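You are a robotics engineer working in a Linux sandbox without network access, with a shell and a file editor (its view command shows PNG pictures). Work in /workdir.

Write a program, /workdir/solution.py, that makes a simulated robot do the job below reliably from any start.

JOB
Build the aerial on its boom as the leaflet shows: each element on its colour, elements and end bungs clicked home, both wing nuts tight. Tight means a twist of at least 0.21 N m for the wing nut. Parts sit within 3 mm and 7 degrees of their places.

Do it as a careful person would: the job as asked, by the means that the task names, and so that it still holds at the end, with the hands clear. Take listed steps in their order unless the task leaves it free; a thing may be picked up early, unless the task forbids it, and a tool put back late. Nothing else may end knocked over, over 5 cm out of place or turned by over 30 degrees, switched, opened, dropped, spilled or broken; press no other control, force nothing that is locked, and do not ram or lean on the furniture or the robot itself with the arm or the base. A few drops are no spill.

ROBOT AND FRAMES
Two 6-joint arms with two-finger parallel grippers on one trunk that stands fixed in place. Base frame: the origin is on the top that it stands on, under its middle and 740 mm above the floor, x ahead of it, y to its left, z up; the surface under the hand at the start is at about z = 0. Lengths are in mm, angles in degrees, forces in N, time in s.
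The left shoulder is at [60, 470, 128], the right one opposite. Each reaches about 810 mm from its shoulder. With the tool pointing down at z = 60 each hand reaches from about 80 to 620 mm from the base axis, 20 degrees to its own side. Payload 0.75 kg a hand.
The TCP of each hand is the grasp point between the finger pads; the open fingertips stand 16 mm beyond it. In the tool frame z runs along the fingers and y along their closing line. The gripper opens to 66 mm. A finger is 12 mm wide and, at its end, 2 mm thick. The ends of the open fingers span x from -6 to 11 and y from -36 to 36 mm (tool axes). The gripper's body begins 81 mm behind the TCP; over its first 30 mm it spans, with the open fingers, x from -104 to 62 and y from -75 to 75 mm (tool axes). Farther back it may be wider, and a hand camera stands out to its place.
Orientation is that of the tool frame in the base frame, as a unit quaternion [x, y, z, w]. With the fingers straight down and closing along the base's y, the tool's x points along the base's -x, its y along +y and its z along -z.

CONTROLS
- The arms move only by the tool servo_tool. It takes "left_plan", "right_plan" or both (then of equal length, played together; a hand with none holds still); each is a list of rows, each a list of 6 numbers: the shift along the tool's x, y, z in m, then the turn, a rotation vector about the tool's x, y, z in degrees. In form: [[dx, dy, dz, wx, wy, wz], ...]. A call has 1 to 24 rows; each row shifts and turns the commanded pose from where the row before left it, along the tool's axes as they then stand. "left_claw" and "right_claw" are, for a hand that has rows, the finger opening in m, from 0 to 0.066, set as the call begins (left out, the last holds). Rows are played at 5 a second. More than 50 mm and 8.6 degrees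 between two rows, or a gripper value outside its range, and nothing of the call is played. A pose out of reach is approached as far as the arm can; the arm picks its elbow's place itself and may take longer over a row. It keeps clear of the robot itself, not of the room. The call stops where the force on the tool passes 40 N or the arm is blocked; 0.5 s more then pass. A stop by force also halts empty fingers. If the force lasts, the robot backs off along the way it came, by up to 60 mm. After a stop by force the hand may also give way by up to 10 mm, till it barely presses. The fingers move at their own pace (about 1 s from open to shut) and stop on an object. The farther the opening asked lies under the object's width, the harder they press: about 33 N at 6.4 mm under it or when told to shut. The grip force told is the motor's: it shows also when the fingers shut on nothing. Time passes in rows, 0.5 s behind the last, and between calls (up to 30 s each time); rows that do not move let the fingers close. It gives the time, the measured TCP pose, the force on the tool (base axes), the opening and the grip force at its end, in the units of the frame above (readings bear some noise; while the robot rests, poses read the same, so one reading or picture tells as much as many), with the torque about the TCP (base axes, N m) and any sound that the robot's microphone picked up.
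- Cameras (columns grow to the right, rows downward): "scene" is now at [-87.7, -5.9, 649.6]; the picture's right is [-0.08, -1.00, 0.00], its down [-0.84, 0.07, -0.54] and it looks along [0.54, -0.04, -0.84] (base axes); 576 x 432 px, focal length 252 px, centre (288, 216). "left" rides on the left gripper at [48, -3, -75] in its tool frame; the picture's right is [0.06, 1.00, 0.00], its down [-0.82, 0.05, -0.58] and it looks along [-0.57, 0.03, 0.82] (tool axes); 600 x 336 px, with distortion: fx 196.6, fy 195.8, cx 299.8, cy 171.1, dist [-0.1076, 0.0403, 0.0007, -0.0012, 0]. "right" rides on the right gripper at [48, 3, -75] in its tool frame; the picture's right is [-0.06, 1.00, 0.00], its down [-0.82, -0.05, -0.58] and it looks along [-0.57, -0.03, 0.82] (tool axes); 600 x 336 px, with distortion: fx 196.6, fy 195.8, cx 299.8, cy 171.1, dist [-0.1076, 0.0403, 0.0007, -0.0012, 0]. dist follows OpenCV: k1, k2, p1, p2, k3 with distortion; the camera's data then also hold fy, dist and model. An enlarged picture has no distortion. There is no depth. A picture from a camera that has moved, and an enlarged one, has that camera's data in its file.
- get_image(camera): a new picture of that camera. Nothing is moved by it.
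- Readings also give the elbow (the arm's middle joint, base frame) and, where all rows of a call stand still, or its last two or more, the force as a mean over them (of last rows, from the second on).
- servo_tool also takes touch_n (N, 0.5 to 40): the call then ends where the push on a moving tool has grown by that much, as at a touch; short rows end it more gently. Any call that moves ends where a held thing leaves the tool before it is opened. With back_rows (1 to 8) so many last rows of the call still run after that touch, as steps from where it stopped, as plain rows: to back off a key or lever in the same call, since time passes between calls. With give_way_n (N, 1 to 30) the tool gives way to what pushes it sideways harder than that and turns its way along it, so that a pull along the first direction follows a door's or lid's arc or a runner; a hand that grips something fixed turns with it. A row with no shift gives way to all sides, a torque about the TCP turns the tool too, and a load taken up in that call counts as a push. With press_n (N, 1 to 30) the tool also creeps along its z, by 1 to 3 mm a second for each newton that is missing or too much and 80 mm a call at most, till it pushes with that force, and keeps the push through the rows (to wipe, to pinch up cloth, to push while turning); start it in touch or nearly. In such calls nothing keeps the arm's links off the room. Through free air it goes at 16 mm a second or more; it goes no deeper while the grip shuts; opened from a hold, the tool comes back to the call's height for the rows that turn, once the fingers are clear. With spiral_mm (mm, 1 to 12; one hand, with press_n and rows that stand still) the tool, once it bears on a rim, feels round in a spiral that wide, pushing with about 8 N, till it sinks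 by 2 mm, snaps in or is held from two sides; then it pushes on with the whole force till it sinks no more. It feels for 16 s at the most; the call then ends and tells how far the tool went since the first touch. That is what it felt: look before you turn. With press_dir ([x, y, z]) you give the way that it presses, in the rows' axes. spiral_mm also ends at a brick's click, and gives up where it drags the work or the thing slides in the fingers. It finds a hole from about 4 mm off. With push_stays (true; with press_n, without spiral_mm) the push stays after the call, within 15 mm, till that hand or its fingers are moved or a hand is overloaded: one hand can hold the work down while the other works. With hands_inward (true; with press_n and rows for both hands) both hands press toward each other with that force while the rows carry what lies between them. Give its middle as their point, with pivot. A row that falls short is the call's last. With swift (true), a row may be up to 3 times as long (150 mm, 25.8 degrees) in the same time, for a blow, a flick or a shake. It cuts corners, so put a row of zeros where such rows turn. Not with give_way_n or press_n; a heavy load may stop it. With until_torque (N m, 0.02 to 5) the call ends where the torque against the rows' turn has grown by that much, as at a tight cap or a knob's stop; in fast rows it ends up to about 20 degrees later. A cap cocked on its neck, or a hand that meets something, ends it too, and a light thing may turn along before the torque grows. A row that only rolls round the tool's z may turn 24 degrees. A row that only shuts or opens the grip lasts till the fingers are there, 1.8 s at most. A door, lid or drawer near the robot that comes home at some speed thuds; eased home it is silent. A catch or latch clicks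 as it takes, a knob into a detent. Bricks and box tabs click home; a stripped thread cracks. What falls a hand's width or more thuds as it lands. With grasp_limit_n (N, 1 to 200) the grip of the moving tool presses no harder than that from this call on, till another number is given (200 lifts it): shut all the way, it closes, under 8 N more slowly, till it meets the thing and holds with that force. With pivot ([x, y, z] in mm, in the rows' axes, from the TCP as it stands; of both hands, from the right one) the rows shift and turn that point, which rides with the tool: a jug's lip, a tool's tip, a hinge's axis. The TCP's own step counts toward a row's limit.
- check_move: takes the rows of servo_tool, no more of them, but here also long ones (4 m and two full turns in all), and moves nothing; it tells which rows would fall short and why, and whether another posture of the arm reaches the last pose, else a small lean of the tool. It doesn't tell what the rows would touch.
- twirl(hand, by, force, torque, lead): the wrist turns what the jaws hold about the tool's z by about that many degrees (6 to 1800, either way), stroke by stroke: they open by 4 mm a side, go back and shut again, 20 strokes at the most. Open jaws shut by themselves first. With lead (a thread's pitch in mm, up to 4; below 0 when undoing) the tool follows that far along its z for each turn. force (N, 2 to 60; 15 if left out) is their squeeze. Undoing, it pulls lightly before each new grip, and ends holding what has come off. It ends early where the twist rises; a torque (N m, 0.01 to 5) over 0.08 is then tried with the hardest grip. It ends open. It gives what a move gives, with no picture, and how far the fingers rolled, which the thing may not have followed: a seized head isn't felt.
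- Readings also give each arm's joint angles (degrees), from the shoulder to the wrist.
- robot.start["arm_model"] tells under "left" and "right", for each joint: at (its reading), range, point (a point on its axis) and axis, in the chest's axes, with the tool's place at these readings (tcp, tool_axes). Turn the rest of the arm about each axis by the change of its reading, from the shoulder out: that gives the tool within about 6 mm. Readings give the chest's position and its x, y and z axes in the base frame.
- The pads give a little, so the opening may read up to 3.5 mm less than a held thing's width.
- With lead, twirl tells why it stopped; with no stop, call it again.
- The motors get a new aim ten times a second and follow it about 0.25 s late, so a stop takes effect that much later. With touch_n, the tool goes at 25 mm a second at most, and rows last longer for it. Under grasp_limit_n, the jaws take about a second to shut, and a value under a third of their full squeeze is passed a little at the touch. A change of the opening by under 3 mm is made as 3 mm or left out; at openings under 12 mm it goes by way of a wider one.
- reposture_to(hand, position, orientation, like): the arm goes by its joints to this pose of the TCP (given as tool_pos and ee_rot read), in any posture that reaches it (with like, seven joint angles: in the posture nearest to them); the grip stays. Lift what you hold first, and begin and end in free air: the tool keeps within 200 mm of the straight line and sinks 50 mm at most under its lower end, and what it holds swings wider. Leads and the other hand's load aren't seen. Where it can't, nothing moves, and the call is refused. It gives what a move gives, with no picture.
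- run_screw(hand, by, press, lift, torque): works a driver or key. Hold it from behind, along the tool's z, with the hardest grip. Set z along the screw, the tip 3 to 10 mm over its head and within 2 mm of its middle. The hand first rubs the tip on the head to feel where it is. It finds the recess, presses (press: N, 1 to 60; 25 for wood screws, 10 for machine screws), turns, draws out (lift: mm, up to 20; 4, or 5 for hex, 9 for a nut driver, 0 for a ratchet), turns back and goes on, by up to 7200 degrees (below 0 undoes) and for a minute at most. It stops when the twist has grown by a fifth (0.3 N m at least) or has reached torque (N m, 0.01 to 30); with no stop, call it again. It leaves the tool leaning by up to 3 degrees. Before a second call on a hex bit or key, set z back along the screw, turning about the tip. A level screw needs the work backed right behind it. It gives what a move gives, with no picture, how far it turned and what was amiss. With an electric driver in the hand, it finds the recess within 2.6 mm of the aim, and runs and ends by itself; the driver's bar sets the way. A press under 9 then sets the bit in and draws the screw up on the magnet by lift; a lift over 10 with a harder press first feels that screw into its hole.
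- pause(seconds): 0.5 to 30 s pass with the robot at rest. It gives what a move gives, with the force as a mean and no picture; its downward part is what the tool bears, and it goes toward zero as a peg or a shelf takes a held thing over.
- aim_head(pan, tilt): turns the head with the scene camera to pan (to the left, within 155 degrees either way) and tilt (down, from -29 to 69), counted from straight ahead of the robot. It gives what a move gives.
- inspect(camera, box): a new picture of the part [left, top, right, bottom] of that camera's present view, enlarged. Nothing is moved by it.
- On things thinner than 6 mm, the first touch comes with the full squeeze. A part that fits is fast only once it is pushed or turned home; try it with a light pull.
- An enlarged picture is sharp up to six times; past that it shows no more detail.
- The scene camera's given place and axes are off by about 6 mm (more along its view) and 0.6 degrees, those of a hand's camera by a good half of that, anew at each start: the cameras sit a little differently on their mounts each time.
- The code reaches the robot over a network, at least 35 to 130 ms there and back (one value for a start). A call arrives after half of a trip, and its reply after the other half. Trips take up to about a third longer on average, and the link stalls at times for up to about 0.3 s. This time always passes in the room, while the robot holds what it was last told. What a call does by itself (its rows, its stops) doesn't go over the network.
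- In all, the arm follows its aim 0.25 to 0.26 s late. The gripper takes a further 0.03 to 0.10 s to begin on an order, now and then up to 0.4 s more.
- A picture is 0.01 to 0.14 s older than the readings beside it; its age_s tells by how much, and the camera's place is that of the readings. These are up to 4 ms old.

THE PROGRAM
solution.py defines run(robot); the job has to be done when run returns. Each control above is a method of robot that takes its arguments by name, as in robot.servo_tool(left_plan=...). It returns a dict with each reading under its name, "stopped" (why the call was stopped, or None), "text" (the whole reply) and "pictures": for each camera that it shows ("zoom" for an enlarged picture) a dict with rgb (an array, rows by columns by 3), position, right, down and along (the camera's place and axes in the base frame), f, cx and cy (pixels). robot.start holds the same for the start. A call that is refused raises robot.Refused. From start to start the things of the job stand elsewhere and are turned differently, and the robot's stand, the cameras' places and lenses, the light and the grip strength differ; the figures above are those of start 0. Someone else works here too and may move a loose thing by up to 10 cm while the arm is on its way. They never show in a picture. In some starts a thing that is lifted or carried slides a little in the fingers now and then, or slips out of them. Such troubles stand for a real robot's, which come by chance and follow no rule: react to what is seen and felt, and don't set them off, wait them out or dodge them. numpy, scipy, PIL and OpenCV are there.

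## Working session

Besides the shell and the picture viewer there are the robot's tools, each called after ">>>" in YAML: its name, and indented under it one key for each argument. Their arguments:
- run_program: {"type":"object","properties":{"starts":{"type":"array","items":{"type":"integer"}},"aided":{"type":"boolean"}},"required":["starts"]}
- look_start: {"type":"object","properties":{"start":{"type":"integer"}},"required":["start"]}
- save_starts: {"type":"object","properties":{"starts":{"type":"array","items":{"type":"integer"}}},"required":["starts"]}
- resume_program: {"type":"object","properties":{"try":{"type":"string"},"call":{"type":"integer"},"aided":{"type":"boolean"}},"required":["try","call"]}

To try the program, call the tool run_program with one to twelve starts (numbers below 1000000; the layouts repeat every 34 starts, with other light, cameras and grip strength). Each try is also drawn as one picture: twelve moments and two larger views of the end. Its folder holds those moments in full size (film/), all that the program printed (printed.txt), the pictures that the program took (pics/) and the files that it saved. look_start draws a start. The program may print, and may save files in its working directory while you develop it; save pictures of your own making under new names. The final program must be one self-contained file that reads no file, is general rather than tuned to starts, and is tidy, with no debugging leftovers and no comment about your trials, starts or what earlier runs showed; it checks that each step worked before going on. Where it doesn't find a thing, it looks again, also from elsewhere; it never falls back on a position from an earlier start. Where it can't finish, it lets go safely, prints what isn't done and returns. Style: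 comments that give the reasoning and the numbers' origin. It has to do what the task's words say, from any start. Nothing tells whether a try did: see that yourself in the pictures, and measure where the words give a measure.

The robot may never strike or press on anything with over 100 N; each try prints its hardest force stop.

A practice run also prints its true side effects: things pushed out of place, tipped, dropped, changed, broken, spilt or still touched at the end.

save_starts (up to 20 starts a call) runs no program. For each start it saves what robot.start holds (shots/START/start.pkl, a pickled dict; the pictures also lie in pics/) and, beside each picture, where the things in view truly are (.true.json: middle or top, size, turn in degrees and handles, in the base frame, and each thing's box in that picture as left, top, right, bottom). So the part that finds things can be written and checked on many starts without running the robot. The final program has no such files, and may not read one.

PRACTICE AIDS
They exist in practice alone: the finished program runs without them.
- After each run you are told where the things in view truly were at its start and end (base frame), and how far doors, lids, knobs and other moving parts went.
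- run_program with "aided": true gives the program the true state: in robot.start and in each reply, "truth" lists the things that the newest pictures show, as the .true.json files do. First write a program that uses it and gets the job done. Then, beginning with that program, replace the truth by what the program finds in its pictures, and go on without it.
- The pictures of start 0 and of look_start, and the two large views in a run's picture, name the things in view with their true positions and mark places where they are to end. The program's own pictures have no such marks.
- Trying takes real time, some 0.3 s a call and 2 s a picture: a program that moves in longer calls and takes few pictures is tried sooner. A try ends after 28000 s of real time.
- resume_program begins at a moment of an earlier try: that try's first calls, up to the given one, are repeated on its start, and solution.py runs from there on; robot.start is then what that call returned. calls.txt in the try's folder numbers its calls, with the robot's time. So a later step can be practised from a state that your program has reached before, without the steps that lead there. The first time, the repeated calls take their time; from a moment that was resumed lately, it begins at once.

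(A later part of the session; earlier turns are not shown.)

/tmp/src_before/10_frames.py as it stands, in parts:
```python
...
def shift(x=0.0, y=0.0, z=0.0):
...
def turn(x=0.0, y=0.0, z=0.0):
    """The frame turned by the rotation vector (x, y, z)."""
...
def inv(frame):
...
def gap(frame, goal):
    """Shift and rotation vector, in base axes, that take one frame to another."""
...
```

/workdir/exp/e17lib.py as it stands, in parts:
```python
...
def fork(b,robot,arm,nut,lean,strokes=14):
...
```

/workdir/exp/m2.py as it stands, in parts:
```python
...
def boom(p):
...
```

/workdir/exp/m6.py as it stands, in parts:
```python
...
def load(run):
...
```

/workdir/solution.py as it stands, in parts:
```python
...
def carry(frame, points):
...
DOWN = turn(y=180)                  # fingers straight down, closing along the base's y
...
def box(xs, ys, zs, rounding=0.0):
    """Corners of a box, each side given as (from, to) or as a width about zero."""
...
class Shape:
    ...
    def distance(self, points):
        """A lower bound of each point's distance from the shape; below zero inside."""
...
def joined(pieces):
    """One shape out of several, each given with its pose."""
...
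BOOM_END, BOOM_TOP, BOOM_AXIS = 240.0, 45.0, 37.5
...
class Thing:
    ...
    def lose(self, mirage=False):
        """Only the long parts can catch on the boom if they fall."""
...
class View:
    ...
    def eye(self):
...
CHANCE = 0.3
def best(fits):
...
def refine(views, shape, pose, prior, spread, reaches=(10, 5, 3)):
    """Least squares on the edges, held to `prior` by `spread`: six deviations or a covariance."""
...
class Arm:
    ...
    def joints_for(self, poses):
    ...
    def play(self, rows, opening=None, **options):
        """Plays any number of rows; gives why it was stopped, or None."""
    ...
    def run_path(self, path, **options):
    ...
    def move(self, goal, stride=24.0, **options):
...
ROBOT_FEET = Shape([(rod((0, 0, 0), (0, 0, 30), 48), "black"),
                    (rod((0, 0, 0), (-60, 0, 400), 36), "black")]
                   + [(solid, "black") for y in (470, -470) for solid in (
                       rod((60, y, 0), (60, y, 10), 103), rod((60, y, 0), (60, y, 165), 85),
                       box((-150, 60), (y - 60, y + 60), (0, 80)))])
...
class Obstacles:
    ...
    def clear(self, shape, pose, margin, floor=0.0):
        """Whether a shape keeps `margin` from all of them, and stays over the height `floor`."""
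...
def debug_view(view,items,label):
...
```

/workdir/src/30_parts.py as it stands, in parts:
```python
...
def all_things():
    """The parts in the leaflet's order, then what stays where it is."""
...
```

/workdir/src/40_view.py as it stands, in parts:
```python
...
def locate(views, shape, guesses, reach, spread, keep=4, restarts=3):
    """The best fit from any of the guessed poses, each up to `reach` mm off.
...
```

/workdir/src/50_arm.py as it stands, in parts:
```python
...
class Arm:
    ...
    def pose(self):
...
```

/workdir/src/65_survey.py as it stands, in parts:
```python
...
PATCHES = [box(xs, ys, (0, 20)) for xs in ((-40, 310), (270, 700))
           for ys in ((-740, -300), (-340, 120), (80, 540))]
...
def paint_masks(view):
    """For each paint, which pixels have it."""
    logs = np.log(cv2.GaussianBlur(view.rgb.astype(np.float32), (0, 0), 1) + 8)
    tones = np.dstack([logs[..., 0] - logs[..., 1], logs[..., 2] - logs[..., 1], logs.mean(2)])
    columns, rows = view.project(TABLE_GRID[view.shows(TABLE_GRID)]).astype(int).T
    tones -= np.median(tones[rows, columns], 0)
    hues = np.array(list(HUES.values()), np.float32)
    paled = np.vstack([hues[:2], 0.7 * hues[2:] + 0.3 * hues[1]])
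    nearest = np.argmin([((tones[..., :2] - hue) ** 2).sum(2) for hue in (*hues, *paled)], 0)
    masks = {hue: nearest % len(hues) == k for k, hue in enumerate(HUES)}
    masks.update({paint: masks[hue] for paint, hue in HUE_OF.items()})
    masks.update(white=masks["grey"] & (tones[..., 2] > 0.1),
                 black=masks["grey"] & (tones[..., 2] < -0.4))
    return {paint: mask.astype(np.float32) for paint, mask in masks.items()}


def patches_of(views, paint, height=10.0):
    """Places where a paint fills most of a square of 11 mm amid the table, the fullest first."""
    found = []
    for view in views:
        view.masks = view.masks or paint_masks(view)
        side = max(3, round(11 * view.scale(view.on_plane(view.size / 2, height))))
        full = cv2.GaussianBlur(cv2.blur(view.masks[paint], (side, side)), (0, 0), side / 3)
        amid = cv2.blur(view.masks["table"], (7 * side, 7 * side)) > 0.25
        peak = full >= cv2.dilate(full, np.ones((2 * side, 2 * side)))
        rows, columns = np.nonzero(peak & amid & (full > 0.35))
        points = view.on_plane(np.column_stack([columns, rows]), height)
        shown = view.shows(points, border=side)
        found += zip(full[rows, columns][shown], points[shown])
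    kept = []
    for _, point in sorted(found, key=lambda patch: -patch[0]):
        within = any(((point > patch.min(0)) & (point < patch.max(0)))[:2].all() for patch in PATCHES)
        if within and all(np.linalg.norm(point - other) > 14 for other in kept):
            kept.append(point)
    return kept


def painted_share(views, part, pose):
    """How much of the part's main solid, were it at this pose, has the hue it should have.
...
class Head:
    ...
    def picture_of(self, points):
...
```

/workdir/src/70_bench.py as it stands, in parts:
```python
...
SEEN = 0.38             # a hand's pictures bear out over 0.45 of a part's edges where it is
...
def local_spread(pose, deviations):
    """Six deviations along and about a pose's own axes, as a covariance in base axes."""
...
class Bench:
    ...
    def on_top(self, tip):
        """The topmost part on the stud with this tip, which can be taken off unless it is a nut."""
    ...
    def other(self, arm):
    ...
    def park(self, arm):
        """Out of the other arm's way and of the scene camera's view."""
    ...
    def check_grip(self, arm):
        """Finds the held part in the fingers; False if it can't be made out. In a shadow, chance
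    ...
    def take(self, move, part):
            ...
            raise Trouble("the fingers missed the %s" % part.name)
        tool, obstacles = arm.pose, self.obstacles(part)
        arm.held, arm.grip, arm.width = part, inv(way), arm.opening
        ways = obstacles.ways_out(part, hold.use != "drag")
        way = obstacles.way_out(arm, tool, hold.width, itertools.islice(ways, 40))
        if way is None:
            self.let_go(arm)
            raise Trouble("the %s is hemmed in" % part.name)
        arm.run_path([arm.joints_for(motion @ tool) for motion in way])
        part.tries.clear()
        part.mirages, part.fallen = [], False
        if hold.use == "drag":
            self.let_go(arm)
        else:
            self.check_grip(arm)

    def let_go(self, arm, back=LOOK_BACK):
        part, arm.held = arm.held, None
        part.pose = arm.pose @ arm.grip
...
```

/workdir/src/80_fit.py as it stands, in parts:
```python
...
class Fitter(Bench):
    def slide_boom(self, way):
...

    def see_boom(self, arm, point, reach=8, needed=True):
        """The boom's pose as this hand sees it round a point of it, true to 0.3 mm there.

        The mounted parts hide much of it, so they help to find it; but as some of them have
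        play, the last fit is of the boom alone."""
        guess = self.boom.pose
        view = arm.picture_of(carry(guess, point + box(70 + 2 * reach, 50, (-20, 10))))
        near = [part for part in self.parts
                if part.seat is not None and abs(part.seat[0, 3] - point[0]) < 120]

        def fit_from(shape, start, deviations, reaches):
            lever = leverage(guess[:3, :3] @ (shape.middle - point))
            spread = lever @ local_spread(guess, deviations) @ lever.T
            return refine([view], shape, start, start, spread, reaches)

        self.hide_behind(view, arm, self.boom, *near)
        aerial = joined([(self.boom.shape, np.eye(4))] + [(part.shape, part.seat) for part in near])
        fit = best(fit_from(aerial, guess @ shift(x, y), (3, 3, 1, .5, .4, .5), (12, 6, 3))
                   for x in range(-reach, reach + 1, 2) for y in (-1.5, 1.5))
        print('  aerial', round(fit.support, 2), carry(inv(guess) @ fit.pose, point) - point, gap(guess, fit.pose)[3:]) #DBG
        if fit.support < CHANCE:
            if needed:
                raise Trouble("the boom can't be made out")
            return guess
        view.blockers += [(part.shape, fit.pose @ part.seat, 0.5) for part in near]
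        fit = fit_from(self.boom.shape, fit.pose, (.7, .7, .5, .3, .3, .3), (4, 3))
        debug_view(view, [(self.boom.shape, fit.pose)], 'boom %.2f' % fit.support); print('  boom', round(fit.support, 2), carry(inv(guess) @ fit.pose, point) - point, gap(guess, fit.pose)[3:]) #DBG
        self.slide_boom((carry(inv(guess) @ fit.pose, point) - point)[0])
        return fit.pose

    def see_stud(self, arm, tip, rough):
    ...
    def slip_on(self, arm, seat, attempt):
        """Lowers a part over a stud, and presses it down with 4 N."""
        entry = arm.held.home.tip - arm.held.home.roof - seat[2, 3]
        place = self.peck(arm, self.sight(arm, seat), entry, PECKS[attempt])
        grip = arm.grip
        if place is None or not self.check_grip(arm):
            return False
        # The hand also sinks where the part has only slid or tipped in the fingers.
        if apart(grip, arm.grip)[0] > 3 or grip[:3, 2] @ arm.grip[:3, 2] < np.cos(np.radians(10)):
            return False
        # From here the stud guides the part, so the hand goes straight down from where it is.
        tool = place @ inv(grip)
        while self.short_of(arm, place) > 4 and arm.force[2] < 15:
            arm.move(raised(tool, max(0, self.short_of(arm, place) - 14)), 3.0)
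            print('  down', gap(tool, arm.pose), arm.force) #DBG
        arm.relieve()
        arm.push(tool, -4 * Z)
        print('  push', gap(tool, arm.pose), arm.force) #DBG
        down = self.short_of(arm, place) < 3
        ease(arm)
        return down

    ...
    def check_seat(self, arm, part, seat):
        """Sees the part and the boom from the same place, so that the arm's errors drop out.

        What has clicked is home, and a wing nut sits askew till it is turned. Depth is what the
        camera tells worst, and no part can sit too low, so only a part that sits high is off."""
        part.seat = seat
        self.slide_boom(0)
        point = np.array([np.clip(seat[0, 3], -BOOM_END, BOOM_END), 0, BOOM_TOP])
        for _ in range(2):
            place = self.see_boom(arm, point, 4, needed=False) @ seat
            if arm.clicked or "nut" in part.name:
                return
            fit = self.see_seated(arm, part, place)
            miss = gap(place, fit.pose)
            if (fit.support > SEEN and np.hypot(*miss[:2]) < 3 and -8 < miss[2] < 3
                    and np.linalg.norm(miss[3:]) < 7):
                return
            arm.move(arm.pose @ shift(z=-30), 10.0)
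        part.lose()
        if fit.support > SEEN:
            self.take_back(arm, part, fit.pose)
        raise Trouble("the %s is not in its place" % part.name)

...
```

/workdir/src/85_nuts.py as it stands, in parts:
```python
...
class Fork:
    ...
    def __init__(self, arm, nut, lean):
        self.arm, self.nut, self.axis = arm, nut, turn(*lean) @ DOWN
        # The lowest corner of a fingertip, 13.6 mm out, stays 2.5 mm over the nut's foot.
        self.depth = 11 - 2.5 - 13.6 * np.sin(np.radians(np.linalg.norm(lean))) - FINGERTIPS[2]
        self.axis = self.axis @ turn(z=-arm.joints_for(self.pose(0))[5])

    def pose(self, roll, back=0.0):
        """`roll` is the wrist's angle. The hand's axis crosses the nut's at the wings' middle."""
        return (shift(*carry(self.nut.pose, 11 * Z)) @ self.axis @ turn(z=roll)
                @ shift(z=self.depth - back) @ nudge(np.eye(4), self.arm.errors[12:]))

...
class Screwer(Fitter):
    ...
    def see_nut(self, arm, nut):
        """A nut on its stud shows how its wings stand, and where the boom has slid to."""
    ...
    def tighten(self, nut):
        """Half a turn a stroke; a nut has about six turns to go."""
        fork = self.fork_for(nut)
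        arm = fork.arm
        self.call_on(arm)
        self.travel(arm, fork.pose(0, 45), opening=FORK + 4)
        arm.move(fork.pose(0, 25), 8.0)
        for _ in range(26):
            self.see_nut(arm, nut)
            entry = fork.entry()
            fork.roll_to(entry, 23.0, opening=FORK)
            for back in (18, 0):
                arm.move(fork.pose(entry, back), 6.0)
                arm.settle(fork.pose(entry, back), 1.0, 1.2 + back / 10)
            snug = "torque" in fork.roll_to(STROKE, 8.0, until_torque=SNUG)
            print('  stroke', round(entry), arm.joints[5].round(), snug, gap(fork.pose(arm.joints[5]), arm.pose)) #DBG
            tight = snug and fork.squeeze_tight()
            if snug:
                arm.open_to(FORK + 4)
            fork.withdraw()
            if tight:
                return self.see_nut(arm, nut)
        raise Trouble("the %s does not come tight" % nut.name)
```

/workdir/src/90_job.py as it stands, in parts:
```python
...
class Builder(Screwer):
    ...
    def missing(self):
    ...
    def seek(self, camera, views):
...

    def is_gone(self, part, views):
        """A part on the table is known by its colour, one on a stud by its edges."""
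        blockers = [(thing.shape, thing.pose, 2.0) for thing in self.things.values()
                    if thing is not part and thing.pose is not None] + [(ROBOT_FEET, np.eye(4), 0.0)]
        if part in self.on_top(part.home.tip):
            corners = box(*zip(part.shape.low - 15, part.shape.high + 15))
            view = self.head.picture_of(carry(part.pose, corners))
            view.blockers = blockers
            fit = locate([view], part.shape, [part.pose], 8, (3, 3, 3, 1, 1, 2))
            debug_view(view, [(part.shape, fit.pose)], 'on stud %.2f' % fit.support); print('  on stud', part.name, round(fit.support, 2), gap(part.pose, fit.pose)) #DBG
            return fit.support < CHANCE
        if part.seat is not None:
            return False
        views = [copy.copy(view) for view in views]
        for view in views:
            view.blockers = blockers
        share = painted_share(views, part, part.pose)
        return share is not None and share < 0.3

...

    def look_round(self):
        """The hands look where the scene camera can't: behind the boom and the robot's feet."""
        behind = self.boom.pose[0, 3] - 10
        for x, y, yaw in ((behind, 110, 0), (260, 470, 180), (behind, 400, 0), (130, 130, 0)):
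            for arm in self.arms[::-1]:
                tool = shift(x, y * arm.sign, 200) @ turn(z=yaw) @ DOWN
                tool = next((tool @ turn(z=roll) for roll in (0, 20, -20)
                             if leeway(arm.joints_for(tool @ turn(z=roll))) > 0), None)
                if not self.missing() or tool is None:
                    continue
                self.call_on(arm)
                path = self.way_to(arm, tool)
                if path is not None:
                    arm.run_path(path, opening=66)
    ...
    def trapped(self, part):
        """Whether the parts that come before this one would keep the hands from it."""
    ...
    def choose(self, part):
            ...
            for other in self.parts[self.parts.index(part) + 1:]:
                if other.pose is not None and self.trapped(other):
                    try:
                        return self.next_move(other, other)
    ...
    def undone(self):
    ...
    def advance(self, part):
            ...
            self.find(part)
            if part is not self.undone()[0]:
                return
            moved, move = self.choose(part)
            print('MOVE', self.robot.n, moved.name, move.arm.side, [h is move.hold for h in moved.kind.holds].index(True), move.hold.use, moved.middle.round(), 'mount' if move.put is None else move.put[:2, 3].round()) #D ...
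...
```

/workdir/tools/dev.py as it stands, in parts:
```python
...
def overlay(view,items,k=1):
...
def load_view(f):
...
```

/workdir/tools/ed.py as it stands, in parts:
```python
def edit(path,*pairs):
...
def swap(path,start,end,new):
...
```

View /tmp/s.png

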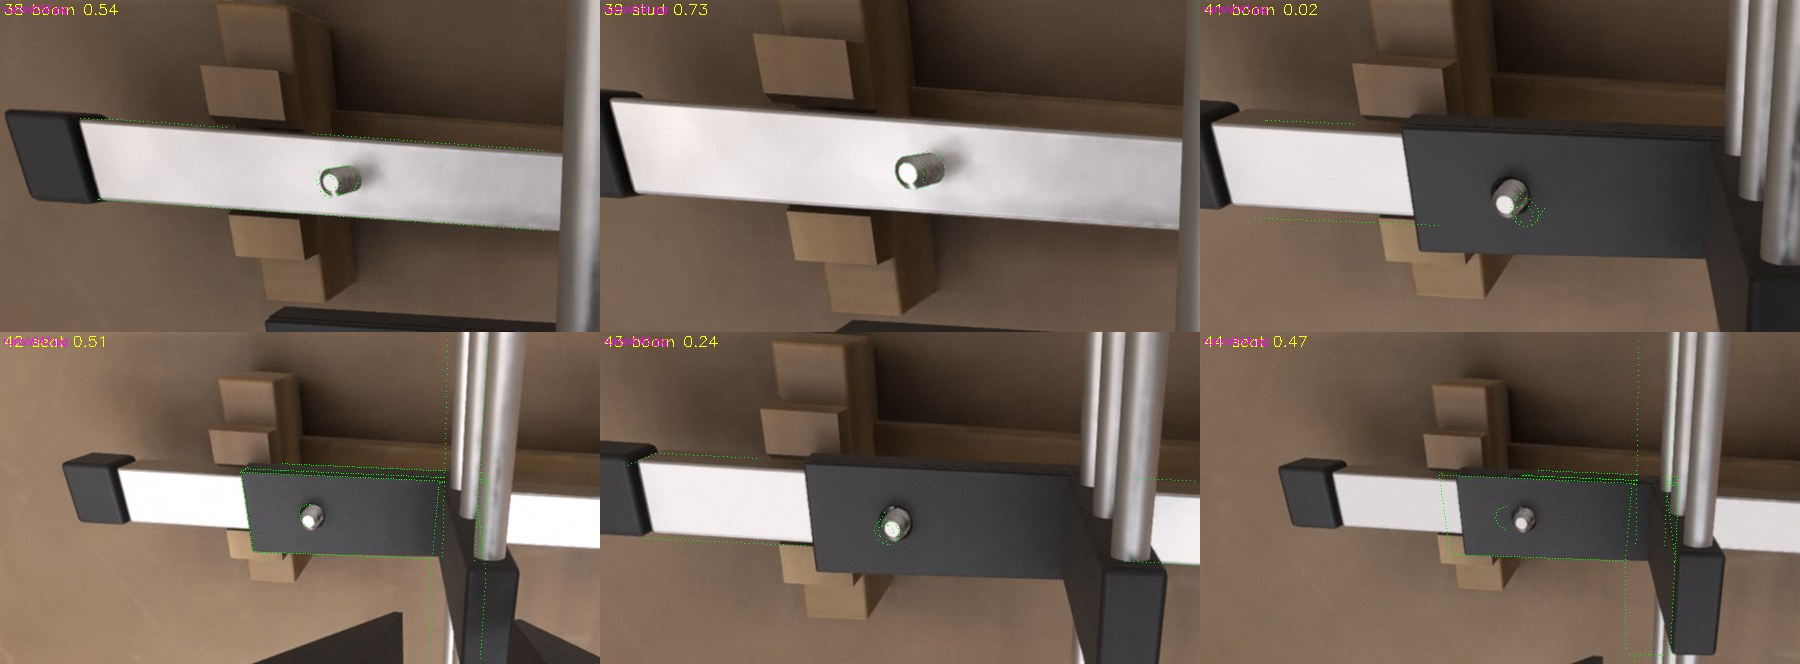

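```bash
cd /workdir; cat tools/dev.py; cat > exp/c1.py <<'E'
exec(open('/workdir/tools/dev.py').read())
T=all_things(); R=T['reflector']
ims=[]
for n in (42,44):
    v,d=load_view('runs/042_start19/v%03d.pkl'%n)
    p=d['pose']
    gs=[p@shift(x,0,z)@turn(y=a) for x in (-5,0,5) for z in (-4,0,4,8) for a in (-4,0,4)]
    fits=[locate([v],R.shape,[g],4,(3,3,3,2,2,4),restarts=0) for g in gs]
    fits.sort(key=lambda f:-f.evidence)
    for f in fits[:5]: print(n,round(f.support,2),round(f.evidence),gap(p,f.pose).round(1),f.pose[:3,3].round(1))
    ims.append(overlay(v,[(R.shape,fits[0].pose)]))
cv2.imwrite('/tmp/s.png',np.hstack(ims)[...,::-1])
E
python3 exp/c1.py
```

```text
import glob, pickle, json, time, sys
for f in sorted(glob.glob('/workdir/src/*.py')): exec(compile(open(f).read(),f,'exec'))
np.set_printoptions(precision=2, suppress=True, linewidth=200)
from PIL import Image
def overlay(view,items,k=1):
    im=cv2.resize(view.rgb,None,fx=k,fy=k,interpolation=cv2.INTER_CUBIC).copy()
    for n,(shape,pose) in enumerate(items):
        o=Outline(view,shape,pose,spacing=3/k,limit=3000)
        for u in o.pixels:
            x,y=np.round((u+.5)*k-.5).astype(int); im[y,x]=[(0,255,0),(255,0,255),(0,255,255),(255,255,0)][n%4]
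    return im
def sheet(ims,cols,out,labels=None):
    w=max(i.shape[1] for i in ims); h=max(i.shape[0] for i in ims); rows=(len(ims)+cols-1)//cols
    s=np.zeros((h*rows,w*cols,3),np.uint8)
    for k,i in enumerate(ims):
        y,x=h*(k//cols),w*(k%cols); s[y:y+i.shape[0],x:x+i.shape[1]]=i
        if labels: cv2.putText(s,labels[k],(x+3,y+14),cv2.FONT_HERSHEY_SIMPLEX,.45,(255,255,0),1)
    Image.fromarray(s).save(out)
def loadpic(path):
    d=json.load(open(path.replace('.png','.json'))); d['rgb']=np.array(Image.open(path).convert('RGB')); return d
def tool_of(r,h):
    T=shift(*r[h+'_tool_pos']); T[:3,:3]=Rotation.from_quat(r[h+'_ee_rot']).as_matrix(); return T
def fit_shape(make,par,free,data,iters=4,reach=5):
    """data: list of [view,pose,prior,spread]; fits the free parameters with the poses."""
    for it in range(iters):
        shape=make(par); N=np.eye(len(free))*1/1.0**2; g=np.zeros(len(free)); sup=[]
        dV=[]
        for k in free:
            q=dict(par); q[k]+=1e-3; dV.append((make(q).corners-shape.corners)/1e-3)
        for d in data:
            view,pose,prior,spread=d
            pose,s,_=refine([view],shape,pose,pose,spread,(reach,3)); d[1]=pose; sup.append(s)
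            o=Outline(view,shape,pose,spacing=2,limit=3000); off,w=o.edges_near(reach,1.0)
            wd=reach/2 if it<iters-2 else 1.2
            fits=w*np.exp(-.5*(off/wd)**2); pk=np.arange(len(o)),fits.argmax(1); r=off[pk]; w=fits[pk]/20
            cols=[]
            def col(P,e): return ((view.project(P)-o.pixels)*o.normals).sum(1)/e
            for j in range(6): cols.append(col(carry(nudge(pose,np.eye(6)[j]*1e-3),o.points),1e-3))
            for D in dV:
                a,b=D[shape.ends[o.edge]].transpose(1,0,2); cols.append(col(carry(pose,o.points+1e-3*(a+o.share[:,None]*(b-a))),1e-3))
            J=np.array(cols).T; A=(J.T*w)@J; bb=(J.T*w)@r; A[:6,:6]+=np.diag(1/np.square(spread))
            K=np.linalg.solve(A[:6,:6],A[:6,6:]); N+=A[6:,6:]-A[6:,:6]@K; g+=bb[6:]-K.T@bb[:6]
        st=np.linalg.solve(N,g)
        for k,s in zip(free,st): par[k]+=s
    print({k:(round(float(par[k]),2),round(float(s),2)) for k,s in zip(free,np.sqrt(np.diag(np.linalg.inv(N))))},np.array(sup))
    return make(par)
def load_view(f):
    d=pickle.load(open(f,'rb')); v=View.__new__(View); v.rgb=cv2.imdecode(d['rgb'],1); v.size=np.array(v.rgb.shape[1::-1]); v.focal,v.centre,v.frame=d['focal'],d['centre'],d['frame']
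    v.blockers=[(Shape([(s,'') for s in sol]),p,m) for sol,p,m in d['blockers']]; v.slopes={}; v.masks=None; v.label=d['label']; v.pose=d['pose']; return v
def views_of(pattern,word):
    return [load_view(f) for f in sorted(glob.glob(pattern)) if word in pickle.load(open(f,'rb'))['label']]Traceback (most recent call last):
  File "/workdir/exp/c1.py", line 5, in <module>
    v,d=load_view('runs/042_start19/v%03d.pkl'%n)
    ^^^
TypeError: cannot unpack non-iterable View object
```

```bash
cd /workdir; sed -i "s/v,d=load_view(\(.*\))$/v=load_view(\1)/; s/p=d\['pose'\]/p=v.pose/" exp/c1.py; python3 exp/c1.py
```

```text
42 0.7 130 [-0.1  0.9 -0.2  5.   0.2 -0.8] [378.1  87.7  37.6]
42 0.7 129 [-0.2  0.9 -0.6  5.1  0.2 -0.8] [378.   87.8  37.2]
42 0.7 128 [-0.1  0.9 -0.4  5.1  0.2 -0.8] [378.1  87.7  37.4]
42 0.7 128 [-0.1  0.9 -0.2  5.   0.2 -0.8] [378.1  87.7  37.6]
42 0.7 127 [-0.1  0.8 -0.   5.   0.2 -0.8] [378.1  87.6  37.7]
44 0.71 122 [ 0.4 -4.3  1.7  4.3  0.1 -0.7] [377.9  87.4  37.3]
44 0.7 120 [ 0.5 -4.3  2.   4.2  0.1 -0.7] [378.   87.3  37.6]
44 0.66 118 [ 0.5 -4.3  2.   4.2  0.1 -0.7] [378.   87.3  37.6]
44 0.69 117 [ 0.5 -4.4  2.4  4.1  0.2 -0.7] [378.   87.2  38. ]
44 0.66 115 [ 0.4 -4.3  1.7  4.2  0.1 -0.7] [377.9  87.4  37.3]
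```

View /tmp/s.png

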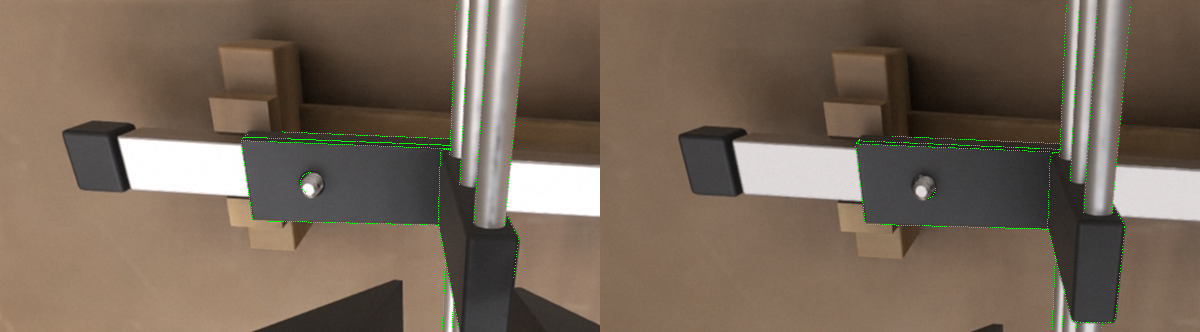

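```bash
cd /workdir; cat > exp/c2.py <<'E'
import glob,pickle,re,sys
exec(open('/workdir/tools/dev.py').read())
for r in sys.argv[1:]:
    fs=sorted(glob.glob(r+'/state*.pkl'),key=lambda f:int(re.findall(r'state(\d+)',f)[0]))
    out=[]
    for f in fs:
        try: T=pickle.load(open(f,'rb'))[0]
        except Exception as e: print(e); break
        n=sum(s is not None for p,s in T.values())
        out.append('%d:%.0f'%(n,(inv(T['cradle'][0])@T['boom'][0])[0,3]))
    print(r,' '.join(out))
E
python3 exp/c2.py runs/036_start1 runs/038_start1 runs/039_* runs/040_* runs/042_start19; ls runs/040_start16 | grep -v -E "^v[0-9]|^state"
```

```text
runs/036_start1 0:0 1:-5 2:0 3:1 4:0 5:0 6:0 7:-1 8:-1
runs/038_start1 8:-1 9:-1 10:-1 11:-3 11:-3 11:-3 12:-3 12:-3 13:-4
runs/039_start16 0:0 0:0 1:-3 1:-3 2:-0 2:-0 3:2 3:2 4:1 4:1 4:1 5:0 5:0 6:1 6:1 7:1 8:2 9:2 9:2 10:2 10:2 10:2 11:1 11:1 11:1 11:1 11:1 11:1
runs/039_start19 0:0 0:0 1:-3 1:-3 2:1 2:1 2:1 2:1 2:1 3:1 3:1 3:1 4:1 4:1 5:0 5:0 6:-0 6:-0 7:-1 7:-1 8:1 9:0 9:0 10:0 10:-1 10:-1 10:1 11:-1 11:-1 12:-7 12:-7 12:-7
runs/040_start16 0:0 0:0 1:-2 1:-2 2:-1 2:-1 3:1 4:-2 4:-2 4:-2 5:-1 5:-1 6:-2 6:-2 7:-1 8:-0 9:0 9:0 10:1 11:-0 11:-0 12:2 12:2 12:2 12:2 12:2 12:2 12:3 12:-4 12:-4 13:-1
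runs/040_start19 0:0 0:0 1:-4 1:-4 2:1 2:1 2:1 3:3 3:3 3:3 4:2 4:2 5:1 5:1 6:1 6:1 7:0 7:0 8:3 9:5 9:5 9:2 10:1 11:0 11:0 11:0 12:-10 12:-10 12:-3 12:10 12:10 12:10 12:10
runs/040_start8 0:0 0:0 1:-2 1:-2 1:-2 2:-3 2:-3 2:-3 2:-3 3:-1 3:-1 4:-2 4:-2 5:-2 5:-2 6:-3 6:-3 6:-3 7:-3 8:-3 9:-5 9:-5 10:-4 11:-7 11:-7 11:-7 11:-7 12:-1 12:-1 12:-5 12:-5 12:-0 12:-0 12:-0 12:-0
runs/040_start9 0:0 0:0 1:-2 1:-2 2:-0 2:-0 3:3 3:3 4:3 4:3 4:3 5:3 5:3 5:3 6:3 6:3 6:3 6:3 6:3 6:3 6:3 6:3
runs/042_start19 12:-10 11:-10 11:-10 11:-10 10:-10 10:-10 10:-13 10:-13
calls.txt
film
film.png
log.txt
pics
printed.txt
solution.py
```

```bash
cd /workdir; for r in runs/040_start19 runs/040_start16; do echo == $r; grep -E "MOVE.*nut|  nut 0|stroke|twist|fork|Trying" $r/printed.txt | cut -c1-130 | head -75; done
```

```text
== runs/040_start19
MOVE 318 first nut right 17 move [ 441. -274.    7.] [ 230. -311.]
Trying again: the cover does not go home
MOVE 1076 first nut right 35 move [ 234. -319.    7.] [ 230. -311.]
MOVE 1100 first nut right 10 move [ 228. -317.   10.] [ 230. -320.]
MOVE 1124 first nut right 0 mount [ 230. -321.   10.] mount
  fork right 0 0
[v259]  nut 0.71 [-68.35   1.14  76.49] yaw -179
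  stroke -128 160.0 False [-1.43  0.58 -3.51 -0.06 -0.02  0.02]
[v260]  nut 0.73 [-68.44   1.43  75.94] yaw -58
  stroke -69 160.0 False [-0.06 -1.21 -2.41 -0.12  0.24 -0.39]
[v261]  nut 0.69 [-70.11   1.3   75.49] yaw -63
  stroke -64 160.0 False [ 0.86 -1.62 -1.05 -0.14  0.08 -0.37]
[v262]  nut 0.68 [-70.32   0.97  74.94] yaw -63
  stroke -64 160.0 False [ 1.66  0.27  0.01  0.3  -0.31 -0.21]
[v263]  nut 0.68 [-73.8    0.72  74.14] yaw -63
  stroke -63 159.0 False [ 1.01 -0.35  1.39  0.11  0.12 -0.01]
[v264]  nut 0.66 [-70.59   0.75  73.93] yaw -63
  stroke -64 159.0 False [ 0.77 -1.54 -0.18 -0.07 -0.02  0.12]
[v265]  nut 0.66 [-70.32   0.74  74.05] yaw -63
  stroke -64 160.0 False [-0.04 -0.57 -1.59 -0.2   0.16  0.28]
[v266]  nut 0.67 [-68.14   0.94  73.99] yaw -60
  stroke -67 159.0 False [ 0.79 -1.23  2.47  0.07 -0.2   0.13]
[v267]  nut 0.65 [-70.16   0.92  73.47] yaw -62
  stroke -64 160.0 False [-0.54 -0.38 -0.49 -0.29  0.08  0.34]
[v268]  nut 0.63 [-70.71   0.86  72.75] yaw -63
  stroke -64 160.0 False [ 2.2  -0.59  1.49  0.01 -0.12  0.16]
[v269]  nut 0.63 [-70.96   0.56  72.1 ] yaw -63
  stroke -64 160.0 False [ 0.59 -1.45 -0.63 -0.29  0.09  0.38]
[v270]  nut 0.62 [-70.34   0.91  71.85] yaw -62
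  stroke -64 94.0 True [ 3.12 -0.61  1.86  0.18 -0.03  0.15]
   twist 99.0 0.23 12.0 [1.44 1.16 2.82] [ 0.54  0.25  1.58  0.06 -0.18  0.28]
   twist 105.0 0.29 12.2 [-1.09 -2.31  0.69] [ 0.71  0.31  1.26  0.35 -0.27  0.23]
   twist 111.0 0.27 12.2 [-1.69 -2.87 -0.3 ] [ 0.04 -0.05  1.58  0.12 -0.13  0.28]
   twist 117.0 0.35 12.2 [-1.08 -2.26  1.63] [ 0.23 -0.05  1.56  0.18  0.03  0.2 ]
   twist 123.0 0.37 12.2 [-0.66 -2.07  3.91] [ 0.28  0.16  1.49  0.06 -0.11  0.31]
   twist 130.0 0.41 12.4 [ 0.29 -0.96  5.94] [-0.09  0.14  1.41  0.3  -0.51  0.45]
   twist 136.0 0.51 12.4 [ 1.75  0.25 11.61] [ 0.16  0.37  1.3  -0.15  0.07  0.36]
[v271]  nut 0.56 [-70.73   0.71  71.68] yaw -49
MOVE 1322 second nut right 29 move [ 123. -276.    7.] [ 140. -110.]
MOVE 1352 second nut left 0 mount [ 141. -109.   12.] mount
Trying again: the second nut can't be mounted as it is held
MOVE 1428 second nut left 0 mount [470. 189.  10.] mount
  fork left 12 0
[v296]  nut 0.26 [-175.9    -3.62   56.36] yaw -122
[v297]  nut 0.19 [-182.49    2.15   55.32] yaw -124
Trying again: the second nut is not on its stud
MOVE 1622 second nut left 11 move [513.  87.   9.] [500. 130.]
Trying again: the second nut is not where it was
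Trying again: the second nut is not to be found
Trying again: the second nut is not to be found
== runs/040_start16
MOVE 847 first nut right 29 move [ 307. -156.    7.] [200. -80.]
MOVE 874 first nut left 0 mount [199. -79.  10.] mount
  fork left 0 0
[v208]  nut 0.63 [-69.96  -0.46  76.71] yaw -134
  stroke -103 160.0 False [ 0.63  1.3  -0.5   0.11  0.22  0.19]
[v209]  nut 0.67 [-69.05   0.97  77.06] yaw 7
  stroke -64 160.0 False [ 0.48  1.58  0.75 -0.17  0.06  0.33]
[v210]  nut 0.67 [-69.19   0.72  77.12] yaw 7
  stroke -64 160.0 False [ 1.63  1.41  0.48  0.27 -0.07  0.19]
[v211]  nut 0.67 [-69.47   0.86  76.77] yaw 7
  stroke -64 160.0 False [0.28 1.65 0.34 0.08 0.11 0.23]
[v212]  nut 0.68 [-69.48   1.04  76.27] yaw 7
  stroke -64 159.0 False [ 0.79  0.27 -2.37  0.21 -0.28 -0.  ]
[v213]  nut 0.65 [-69.01   0.87  75.91] yaw 4
  stroke -61 160.0 False [ 0.36  1.27 -1.6   0.27 -0.07  0.06]
[v214]  nut 0.68 [-69.27   0.93  75.39] yaw 7
  stroke -64 160.0 False [ 0.1   0.91  0.52  0.16 -0.03  0.06]
[v215]  nut 0.68 [-68.75   0.94  74.98] yaw 7
  stroke -64 160.0 False [-0.32  1.65 -2.16  0.08  0.1   0.11]
[v216]  nut 0.69 [-69.63   1.05  74.79] yaw 7
  stroke -64 160.0 False [ 0.66  2.03 -1.18  0.02 -0.12  0.17]
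[v217]  nut 0.68 [-69.69   0.96  74.43] yaw 7
  stroke -64 160.0 False [ 1.66  1.56  0.38 -0.09 -0.09  0.29]
[v218]  nut 0.67 [-69.52   0.83  74.02] yaw 7
  stroke -64 159.0 False [-0.12  1.03  0.19  0.28 -0.06 -0.01]
[v219]  nut 0.69 [-68.91   0.79  73.63] yaw 7
  stroke -64 160.0 False [ 1.03  1.84  2.98 -0.17  0.06  0.3 ]
[v220]  nut 0.69 [-69.37   0.83  73.34] yaw 8
  stroke -65 -3.0 True [ 0.49 -0.44  1.28 -0.09 -0.1   0.01]
   twist 1.0 0.17 11.9 [-1.86  3.13  0.08] [-0.2   1.33  1.4   0.07  0.03  0.05]
   twist 7.0 0.29 12.2 [-4.71  5.49  0.26] [0.11 1.24 1.5  0.08 0.1  0.07]
   twist 13.0 0.32 12.2 [-5.55  7.4   0.08] [ 0.12  0.53  1.5   0.07 -0.09 -0.08]
   twist 18.0 0.32 12.2 [-2.76  3.94  5.83] [ 0.45  0.09  1.31 -0.16  0.    0.01]
   twist 24.0 0.39 12.2 [-1.97  2.55 11.13] [ 0.17 -0.36  1.1  -0.28 -0.11 -0.08]
   twist 30.0 0.35 12.2 [-3.16  3.95  6.94] [ 0.1  -0.73  1.   -0.24 -0.2  -0.18]
   twist 36.0 0.44 12.2 [-3.91  4.97  4.64] [ 0.04 -1.04  1.11 -0.22 -0.14 -0.21]
   twist 41.0 0.46 12.2 [-3.2   2.66  5.97] [-0.13 -1.26  1.02 -0.27  0.01 -0.18]
   twist 47.0 0.5 12.6 [-0.4  -1.62 10.94] [-0.2  -1.31  1.22 -0.31 -0.01 -0.2 ]
   twist 53.0 0.5 12.6 [-1.89 -0.23  7.6 ] [-0.28 -1.28  1.12 -0.27  0.04 -0.21]
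[v221]  nut 0.57 [-69.27   0.02  73.02] yaw 103
MOVE 1102 second nut right 17 move [ 91. -91.   7.] [110. -71.]
MOVE 1131 second nut right 28 move [111. -79.   8.] [110. -80.]
Trying again: the second nut is hemmed in
MOVE 1157 second nut right 35 move [110. -77.   9.] [110. -71.]
MOVE 1186 second nut right 35 move [113. -80.   9.] [110. -71.]
MOVE 1213 second nut right 10 move [107. -81.   9.] [110. -80.]
MOVE 1239 second nut left 0 mount [111. -80.   9.] mount
Trying again: the second nut can't be mounted as it is held
MOVE 1336 second nut left 0 mount [466. 288.  11.] mount
Trying again: the second nut does not go home
MOVE 1418 second nut left 28 move [227. 216.   9.] [230. 220.]
MOVE 1448 second nut left 5 mount [230. 221.  10.] mount
  fork left 12 0
[v280]  nut 0.79 [-184.03   -0.76   53.61] yaw -88
  stroke -130 160.0 False [ 0.09  0.35  1.24 -0.1  -0.03  0.12]
[v281]  nut 0.69 [-183.05    1.02   53.62] yaw 25
  stroke -62 160.0 False [-0.79  0.08  1.03  0.   -0.03  0.05]
[v282]  nut 0.70 [-183.2     0.81   53.8 ] yaw 24
  stroke -61 160.0 False [-0.48  0.38  0.64 -0.01 -0.13  0.08]
[v283]  nut 0.74 [-183.11    1.12   53.38] yaw 25
  stroke -62 159.0 False [-0.39  0.26  0.77  0.23 -0.24 -0.17]
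[v284]  nut 0.70 [-183.88    0.63   53.02] yaw -156
  stroke -61 160.0 False [-0.67 -0.13  0.24 -0.21  0.18  0.4 ]
[v285]  nut 0.69 [-183.02    1.13   52.66] yaw -156
  stroke -61 159.0 False [-0.68  0.55  0.29  0.01 -0.07  0.21]
[v286]  nut 0.69 [-183.39    0.9    52.41] yaw 24
  stroke -61 160.0 False [-1.13 -0.14 -0.56  0.01 -0.04  0.15]
[v287]  nut 0.70 [-183.23    1.12   52.  ] yaw 24
  stroke -61 159.0 False [-0.44 -0.47  0.55 -0.21  0.12  0.41]
[v288]  nut 0.66 [-183.25    0.55   51.89] yaw 24
  stroke -61 160.0 False [ 0.03 -0.23  0.16 -0.19  0.27  0.5 ]
[v289]  nut 0.67 [-182.93    1.05   51.45] yaw 25
  stroke -62 160.0 False [-1.17  0.41 -0.5   0.26  0.18  0.08]
[v290]  nut 0.69 [-183.1     1.49   50.84] yaw -154
  stroke -62 159.0 False [-2.08 -0.29 -0.28  0.16  0.27  0.1 ]
```

```bash
cd /workdir; grep -h "on stud" runs/04[0-2]*/printed.txt runs/039*/printed.txt | awk '{print $4,$5}' | sort | awk '{a[$1]=a[$1]" "$2} END{for(k in a) print k,a[k]}'; cat tools/ed.py; cat tools/pl.sh; sed -n 1,40p runs/040_start16/printed.txt | cut -c1-160
```

```text
reflector  0.21
cover  0.73 0.86 0.87 0.89
def edit(path,*pairs):
    path='/workdir/'+path; s=open(path).read()
    for a,b in zip(pairs[::2],pairs[1::2]):
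        assert s.count(a)==1,(path,s.count(a),a)
        s=s.replace(a,b)
    open(path,'w').write(s)
def swap(path,start,end,new):
    path='/workdir/'+path; s=open(path).read(); assert s.count(start)==1,(s.count(start),start); a=s.index(start); b=len(s) if end is None else s.index(end,a+1)
    open(path,'w').write(s[:a]+new+s[b:])
#!/bin/bash
cd /workdir; export OMP_NUM_THREADS=1 OPENBLAS_NUM_THREADS=1
(python3 exp/p2.py 0 1 2 3 4 5 6 7 8 9 > /tmp/o1.txt 2>&1 &  python3 exp/p2.py 10 11 12 13 14 15 16 17 18 19 > /tmp/o2.txt 2>&1; wait); cat /tmp/o1.txt /tmp/o2.txt
[v1]stand 0.7134388778653764 [ 0.    0.   -3.13  0.15  0.16  0.  ]
[v2]leaflet 0.96 0.53 [644.69  38.21] [ 4.69  4.21 -0.44 -0.04 -0.05 -0.62]
[v3]  search reflector [127. 444.] 0.11 0.0
[v4]  search reflector [ 88. 398.] 0.12 0.07
[v5]  search reflector [ 128. -433.] 0.11 0.11
[v6]  search reflector [  93. -392.] 0.06 0.0
[v7]  search reflector [  50. -668.] 0.19 0.0
[v8]  search reflector [  80. -384.] 0.18 0.0
[v9]  search reflector [147. 283.] 0.19 0.14
[v10]  search reflector [159. 268.] 0.19 0.15
[v11]  search reflector [469. 369.] 0.6 0.6
[v12]  search dipole [127. 444.] 0.11 0.0
[v13]  search dipole [ 88. 398.] 0.09 0.0
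[v14]  search dipole [ 128. -433.] 0.05 0.0
[v15]  search dipole [  93. -392.] 0.07 0.0
[v16]  search dipole [  50. -668.] 0.14 0.11
[v17]  search dipole [  80. -384.] 0.14 0.0
[v18]  search dipole [147. 283.] 0.54 0.53
[v19]  search dipole [159. 268.] 0.54 0.53
[v20]  search dipole [236. 116.] 0.06 0.01
[v21]  search dipole [190. -17.] 0.04 0.01
[v22]  search red element [ 454. -500.] 0.73 0.69
[v23]  search yellow element [ 357. -300.] 0.7 0.69
[v24]  search green element [ 584. -316.] 0.69 0.67
[v25]  search blue element [ 228. -505.] 0.73 0.69
[v26]  search white element [ 427. -377.] 0.78 0.78
[v27]  search cover [ 148. -287.] 0.93 0.91
[v28]  search block [452. 220.] 0.84 0.84
[v29]  search first bung [127. 444.] 0.37 0.37
[v30]  search first bung [ 88. 398.] 0.01 0.0
[v31]  search first bung [ 128. -433.] 0.4 0.0
[v32]  search first bung [  93. -392.] 0.2 0.0
[v33]  search first bung [  50. -668.] 0.35 0.35
[v34]  search first bung [  80. -384.] 0.49 0.0
[v35]  search first bung [236. 116.] 0.86 0.86
[v36]  search second bung [127. 444.] 0.43 0.0
[v37]  search second bung [ 88. 398.] 0.01 0.0
[v38]  search second bung [ 128. -433.] 0.39 0.0
[v39]  search second bung [  93. -392.] 0.2 0.0
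[v40]  search second bung [  50. -668.] 0.36 0.36
```

```bash
cd /workdir; cat > /tmp/e.py <<'E'
import sys; sys.path.insert(0,'/workdir/tools')
from ed import *
edit('src/65_survey.py',
"""    tones -= np.median(tones[rows, columns], 0)
""","""    tones -= np.median(tones[rows, columns], 0) if len(rows) else tones     # no table, no hues
""",
"""        if within and all(np.linalg.norm(point - other) > 14 for other in kept):
""","""        if (within and ROBOT_FEET.distance(np.array([(*point[:2], 5)]))[0] > 0
                and all(np.linalg.norm(point - other) > 14 for other in kept)):
""")
edit('src/70_bench.py',
"""        arm.run_path([arm.joints_for(motion @ tool) for motion in way])
        part.tries.clear()
        part.mirages, part.fallen = [], False
        if hold.use == "drag":
            self.let_go(arm)
        else:
            self.check_grip(arm)
""","""        try:
            arm.run_path([arm.joints_for(motion @ tool) for motion in way])
        finally:
            if hold.use == "drag":
                self.let_go(arm)
        part.tries.clear()
        part.mirages, part.fallen = [], False
        if arm.held is not None:
            self.check_grip(arm)
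""")
edit('src/80_fit.py',
"""    def see_boom(self, arm, point, reach=8, needed=True):
""","""    def way_to_middle(self, most):
        \"\"\"The shift, of `most` mm at most, toward the middle of the boom's play. The cradle's
        posts are in the way of the reflector's foot from -7 mm on, of the white element from 11.\"\"\"
        slid = (inv(self.cradle.pose) @ self.boom.pose)[0, 3]
        return np.clip(2 - slid, -most, most) * self.boom.pose[:3, 0]

    def aerial(self, parts):
        return joined([(self.boom.shape, np.eye(4))] + [(part.shape, part.seat) for part in parts])

    def see_boom(self, arm, point, reach=8, needed=True):
""",
"""        aerial = joined([(self.boom.shape, np.eye(4))] + [(part.shape, part.seat) for part in near])
""","""        aerial = self.aerial(near)
""",
"""        fit = fit_from(self.boom.shape, fit.pose, (.7, .7, .5, .3, .3, .3), (4, 3))
        debug_view(view, [(self.boom.shape, fit.pose)], 'boom %.2f' % fit.support); print('  boom', round(fit.support, 2), carry(inv(guess) @ fit.pose, point) - point, gap(guess, fit.pose)[3:]) #DBG
""","""        fit = fit_from(self.boom.shape, fit.pose, (.7, .7, .5, .3, .3, .3), (4, 3))
        debug_view(view, [(self.boom.shape, fit.pose)], 'boom %.2f' % fit.support); print('  boom', round(fit.support, 2), carry(inv(guess) @ fit.pose, point) - point, gap(guess, fit.pose)[3:]) #DBG
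        if fit.support < CHANCE and not needed:
            return guess
""",
"""        # From here the stud guides the part, so the hand goes straight down from where it is.
        tool = place @ inv(grip)
""","""        if arm.held.name == "reflector":        # it draws the boom along by the stud
            way = self.way_to_middle(20)
            arm.move(shift(*way) @ arm.pose, 2.0)
            self.slide_boom(way @ self.boom.pose[:3, 0])
            place = shift(*way) @ place
            print('  centred', way, gap(place @ inv(grip), arm.pose), arm.force) #DBG
        # From here the stud guides the part, so the hand goes straight down from where it is.
        tool = place @ inv(grip)
""",
"""        What has clicked is home, and a wing nut sits askew till it is turned. Depth is what the
        camera tells worst, and no part can sit too low, so only a part that sits high is off.\"\"\"
""","""        What has clicked is home, and a wing nut sits askew till it is turned. Any other part is
        either round its stud or, to be beside it, 15 mm away at least. Depth is what the camera
        tells worst, and no part can sit too low, so only a part that sits high is off.\"\"\"
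""",
"""            if (fit.support > SEEN and np.hypot(*miss[:2]) < 3 and -8 < miss[2] < 3
""","""            if (fit.support > SEEN and np.hypot(*miss[:2]) < 7 and -8 < miss[2] < 3
""")
edit('src/85_nuts.py',
"""        self.arm, self.nut, self.axis = arm, nut, turn(*lean) @ DOWN
""","""        self.arm, self.nut, self.axis = arm, nut, turn(*lean) @ DOWN
        self.offset = np.zeros(3)       # from the nut's axis; the boom follows the fork
""",
"""        return (shift(*carry(self.nut.pose, 11 * Z)) @ self.axis @ turn(z=roll)
""","""        return (shift(*carry(self.nut.pose, 11 * Z) + self.offset) @ self.axis @ turn(z=roll)
""",
"""            self.see_nut(arm, nut)
            entry = fork.entry()
""","""            self.see_nut(arm, nut)
            fork.offset = self.way_to_middle(5) / 5
            entry = fork.entry()
""")
swap('src/90_job.py','    def is_gone(self, part, views):','    def look_round(self):','''    def behind_others(self, view, *but):
        view = copy.copy(view)
        view.blockers = [(ROBOT_FEET, np.eye(4), 0.0)] + [
            (thing.shape, thing.pose, 2.0) for thing in self.things.values()
            if thing not in but and thing.pose is not None]
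        return view

    def see_slide(self):
        """A mishap can slide the boom farther than a hand looks for it. For a small slide the
        hands' own measure is the better one."""
        mounted = [part for part in self.parts if part.seat is not None]
        view = self.head.picture_of(carry(self.boom.pose, box(560, 130, (0, 90))))
        view, aerial = self.behind_others(view, self.boom, *mounted), self.aerial(mounted)
        spread = local_spread(self.boom.pose, (2, .7, .7, .1, .1, .1))
        fit = best(refine([view], aerial, guess, guess, spread, (3, 2))
                   for guess in (self.boom.pose @ shift(x) for x in range(-18, 19, 3)))
        way = (inv(self.boom.pose) @ fit.pose)[0, 3]
        debug_view(view, [(aerial, fit.pose)], 'slide %.2f' % fit.support); print('  slide', round(fit.support, 2), gap(self.boom.pose, fit.pose), round((inv(self.cradle.pose) @ self.boom.pose)[0, 3], 1)) #DBG
        if fit.support > SEEN and abs(way) > 3:
            self.slide_boom(way)

    def support_on_stud(self, part):
        """How well the scene camera bears out that a part is on its stud."""
        place = self.boom.pose @ part.home.seats[0]
        view = self.head.picture_of(carry(place, box(*zip(part.shape.low - 15, part.shape.high + 15))))
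        fit = locate([self.behind_others(view, part)], part.shape, [place], 6, (3, 3, 3, 1, 1, 2))
        debug_view(view, [(part.shape, fit.pose)], 'on stud %.2f' % fit.support); print('  on stud', part.name, round(fit.support, 2), gap(place, fit.pose)) #DBG
        return fit.support

    def is_gone(self, part, views):
        """A part on the table is known by its colour, one on a stud by its edges."""
        if part.seat is not None:
            return part in self.on_top(part.home.tip) and self.support_on_stud(part) < CHANCE
        share = painted_share([self.behind_others(view, part) for view in views], part, part.pose)
        return share is not None and share < 0.3

    def survey(self):
        """Anything loose may have been moved meanwhile: what is gone is searched for."""
        for arm in self.arms:
            self.park(arm)
        self.see_slide()
        views = [self.head.picture_of(patch) for patch in PATCHES]
        for view in views:
            view.masks = paint_masks(view)
        lost = set(self.missing())
        for part in self.parts:
            if part in lost:                    # a hand may have failed to see it on its stud
                seat = part.home.seats[0]
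                if (part.on_stud and "nut" not in part.name and part is self.undone()[0]
                        and part.last_seen is not None and part.last_seen[2] > BOOM_AXIS
                        and self.support_on_stud(part) > 0.55):
                    part.pose, part.seat, part.fallen = self.boom.pose @ seat, seat, False
            elif self.is_gone(part, views):
                print('  gone', part.name) #DBG
                part.lose()
        self.seek(self.head, views)
        if set(self.missing()) - lost:
            self.look_round()

''')
edit('src/90_job.py',
"""                if other.pose is not None and self.trapped(other):
""","""                if other.pose is not None and other.seat is None and self.trapped(other):
""",
"""            if part is not self.undone()[0]:
                return
""","""            if part is not self.undone()[0] or part.seat is not None:
                return
""")
E
python3 /tmp/e.py; tools/x.sh; python3 -c "import ast;ast.parse(open('/workdir/solution.py').read())"; cat exp/h1.py | head -40
```

```text
2519 solution.py
exec(open('/workdir/tools/dev.py').read()); exec(open('/workdir/exp/state.py').read())
class R:
    def pause(s,**k): return None
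def offline(path):
    real=Arm.note; Arm.note=lambda s,r:None
    b=load_state(R(),path); Arm.note=real; return b
```

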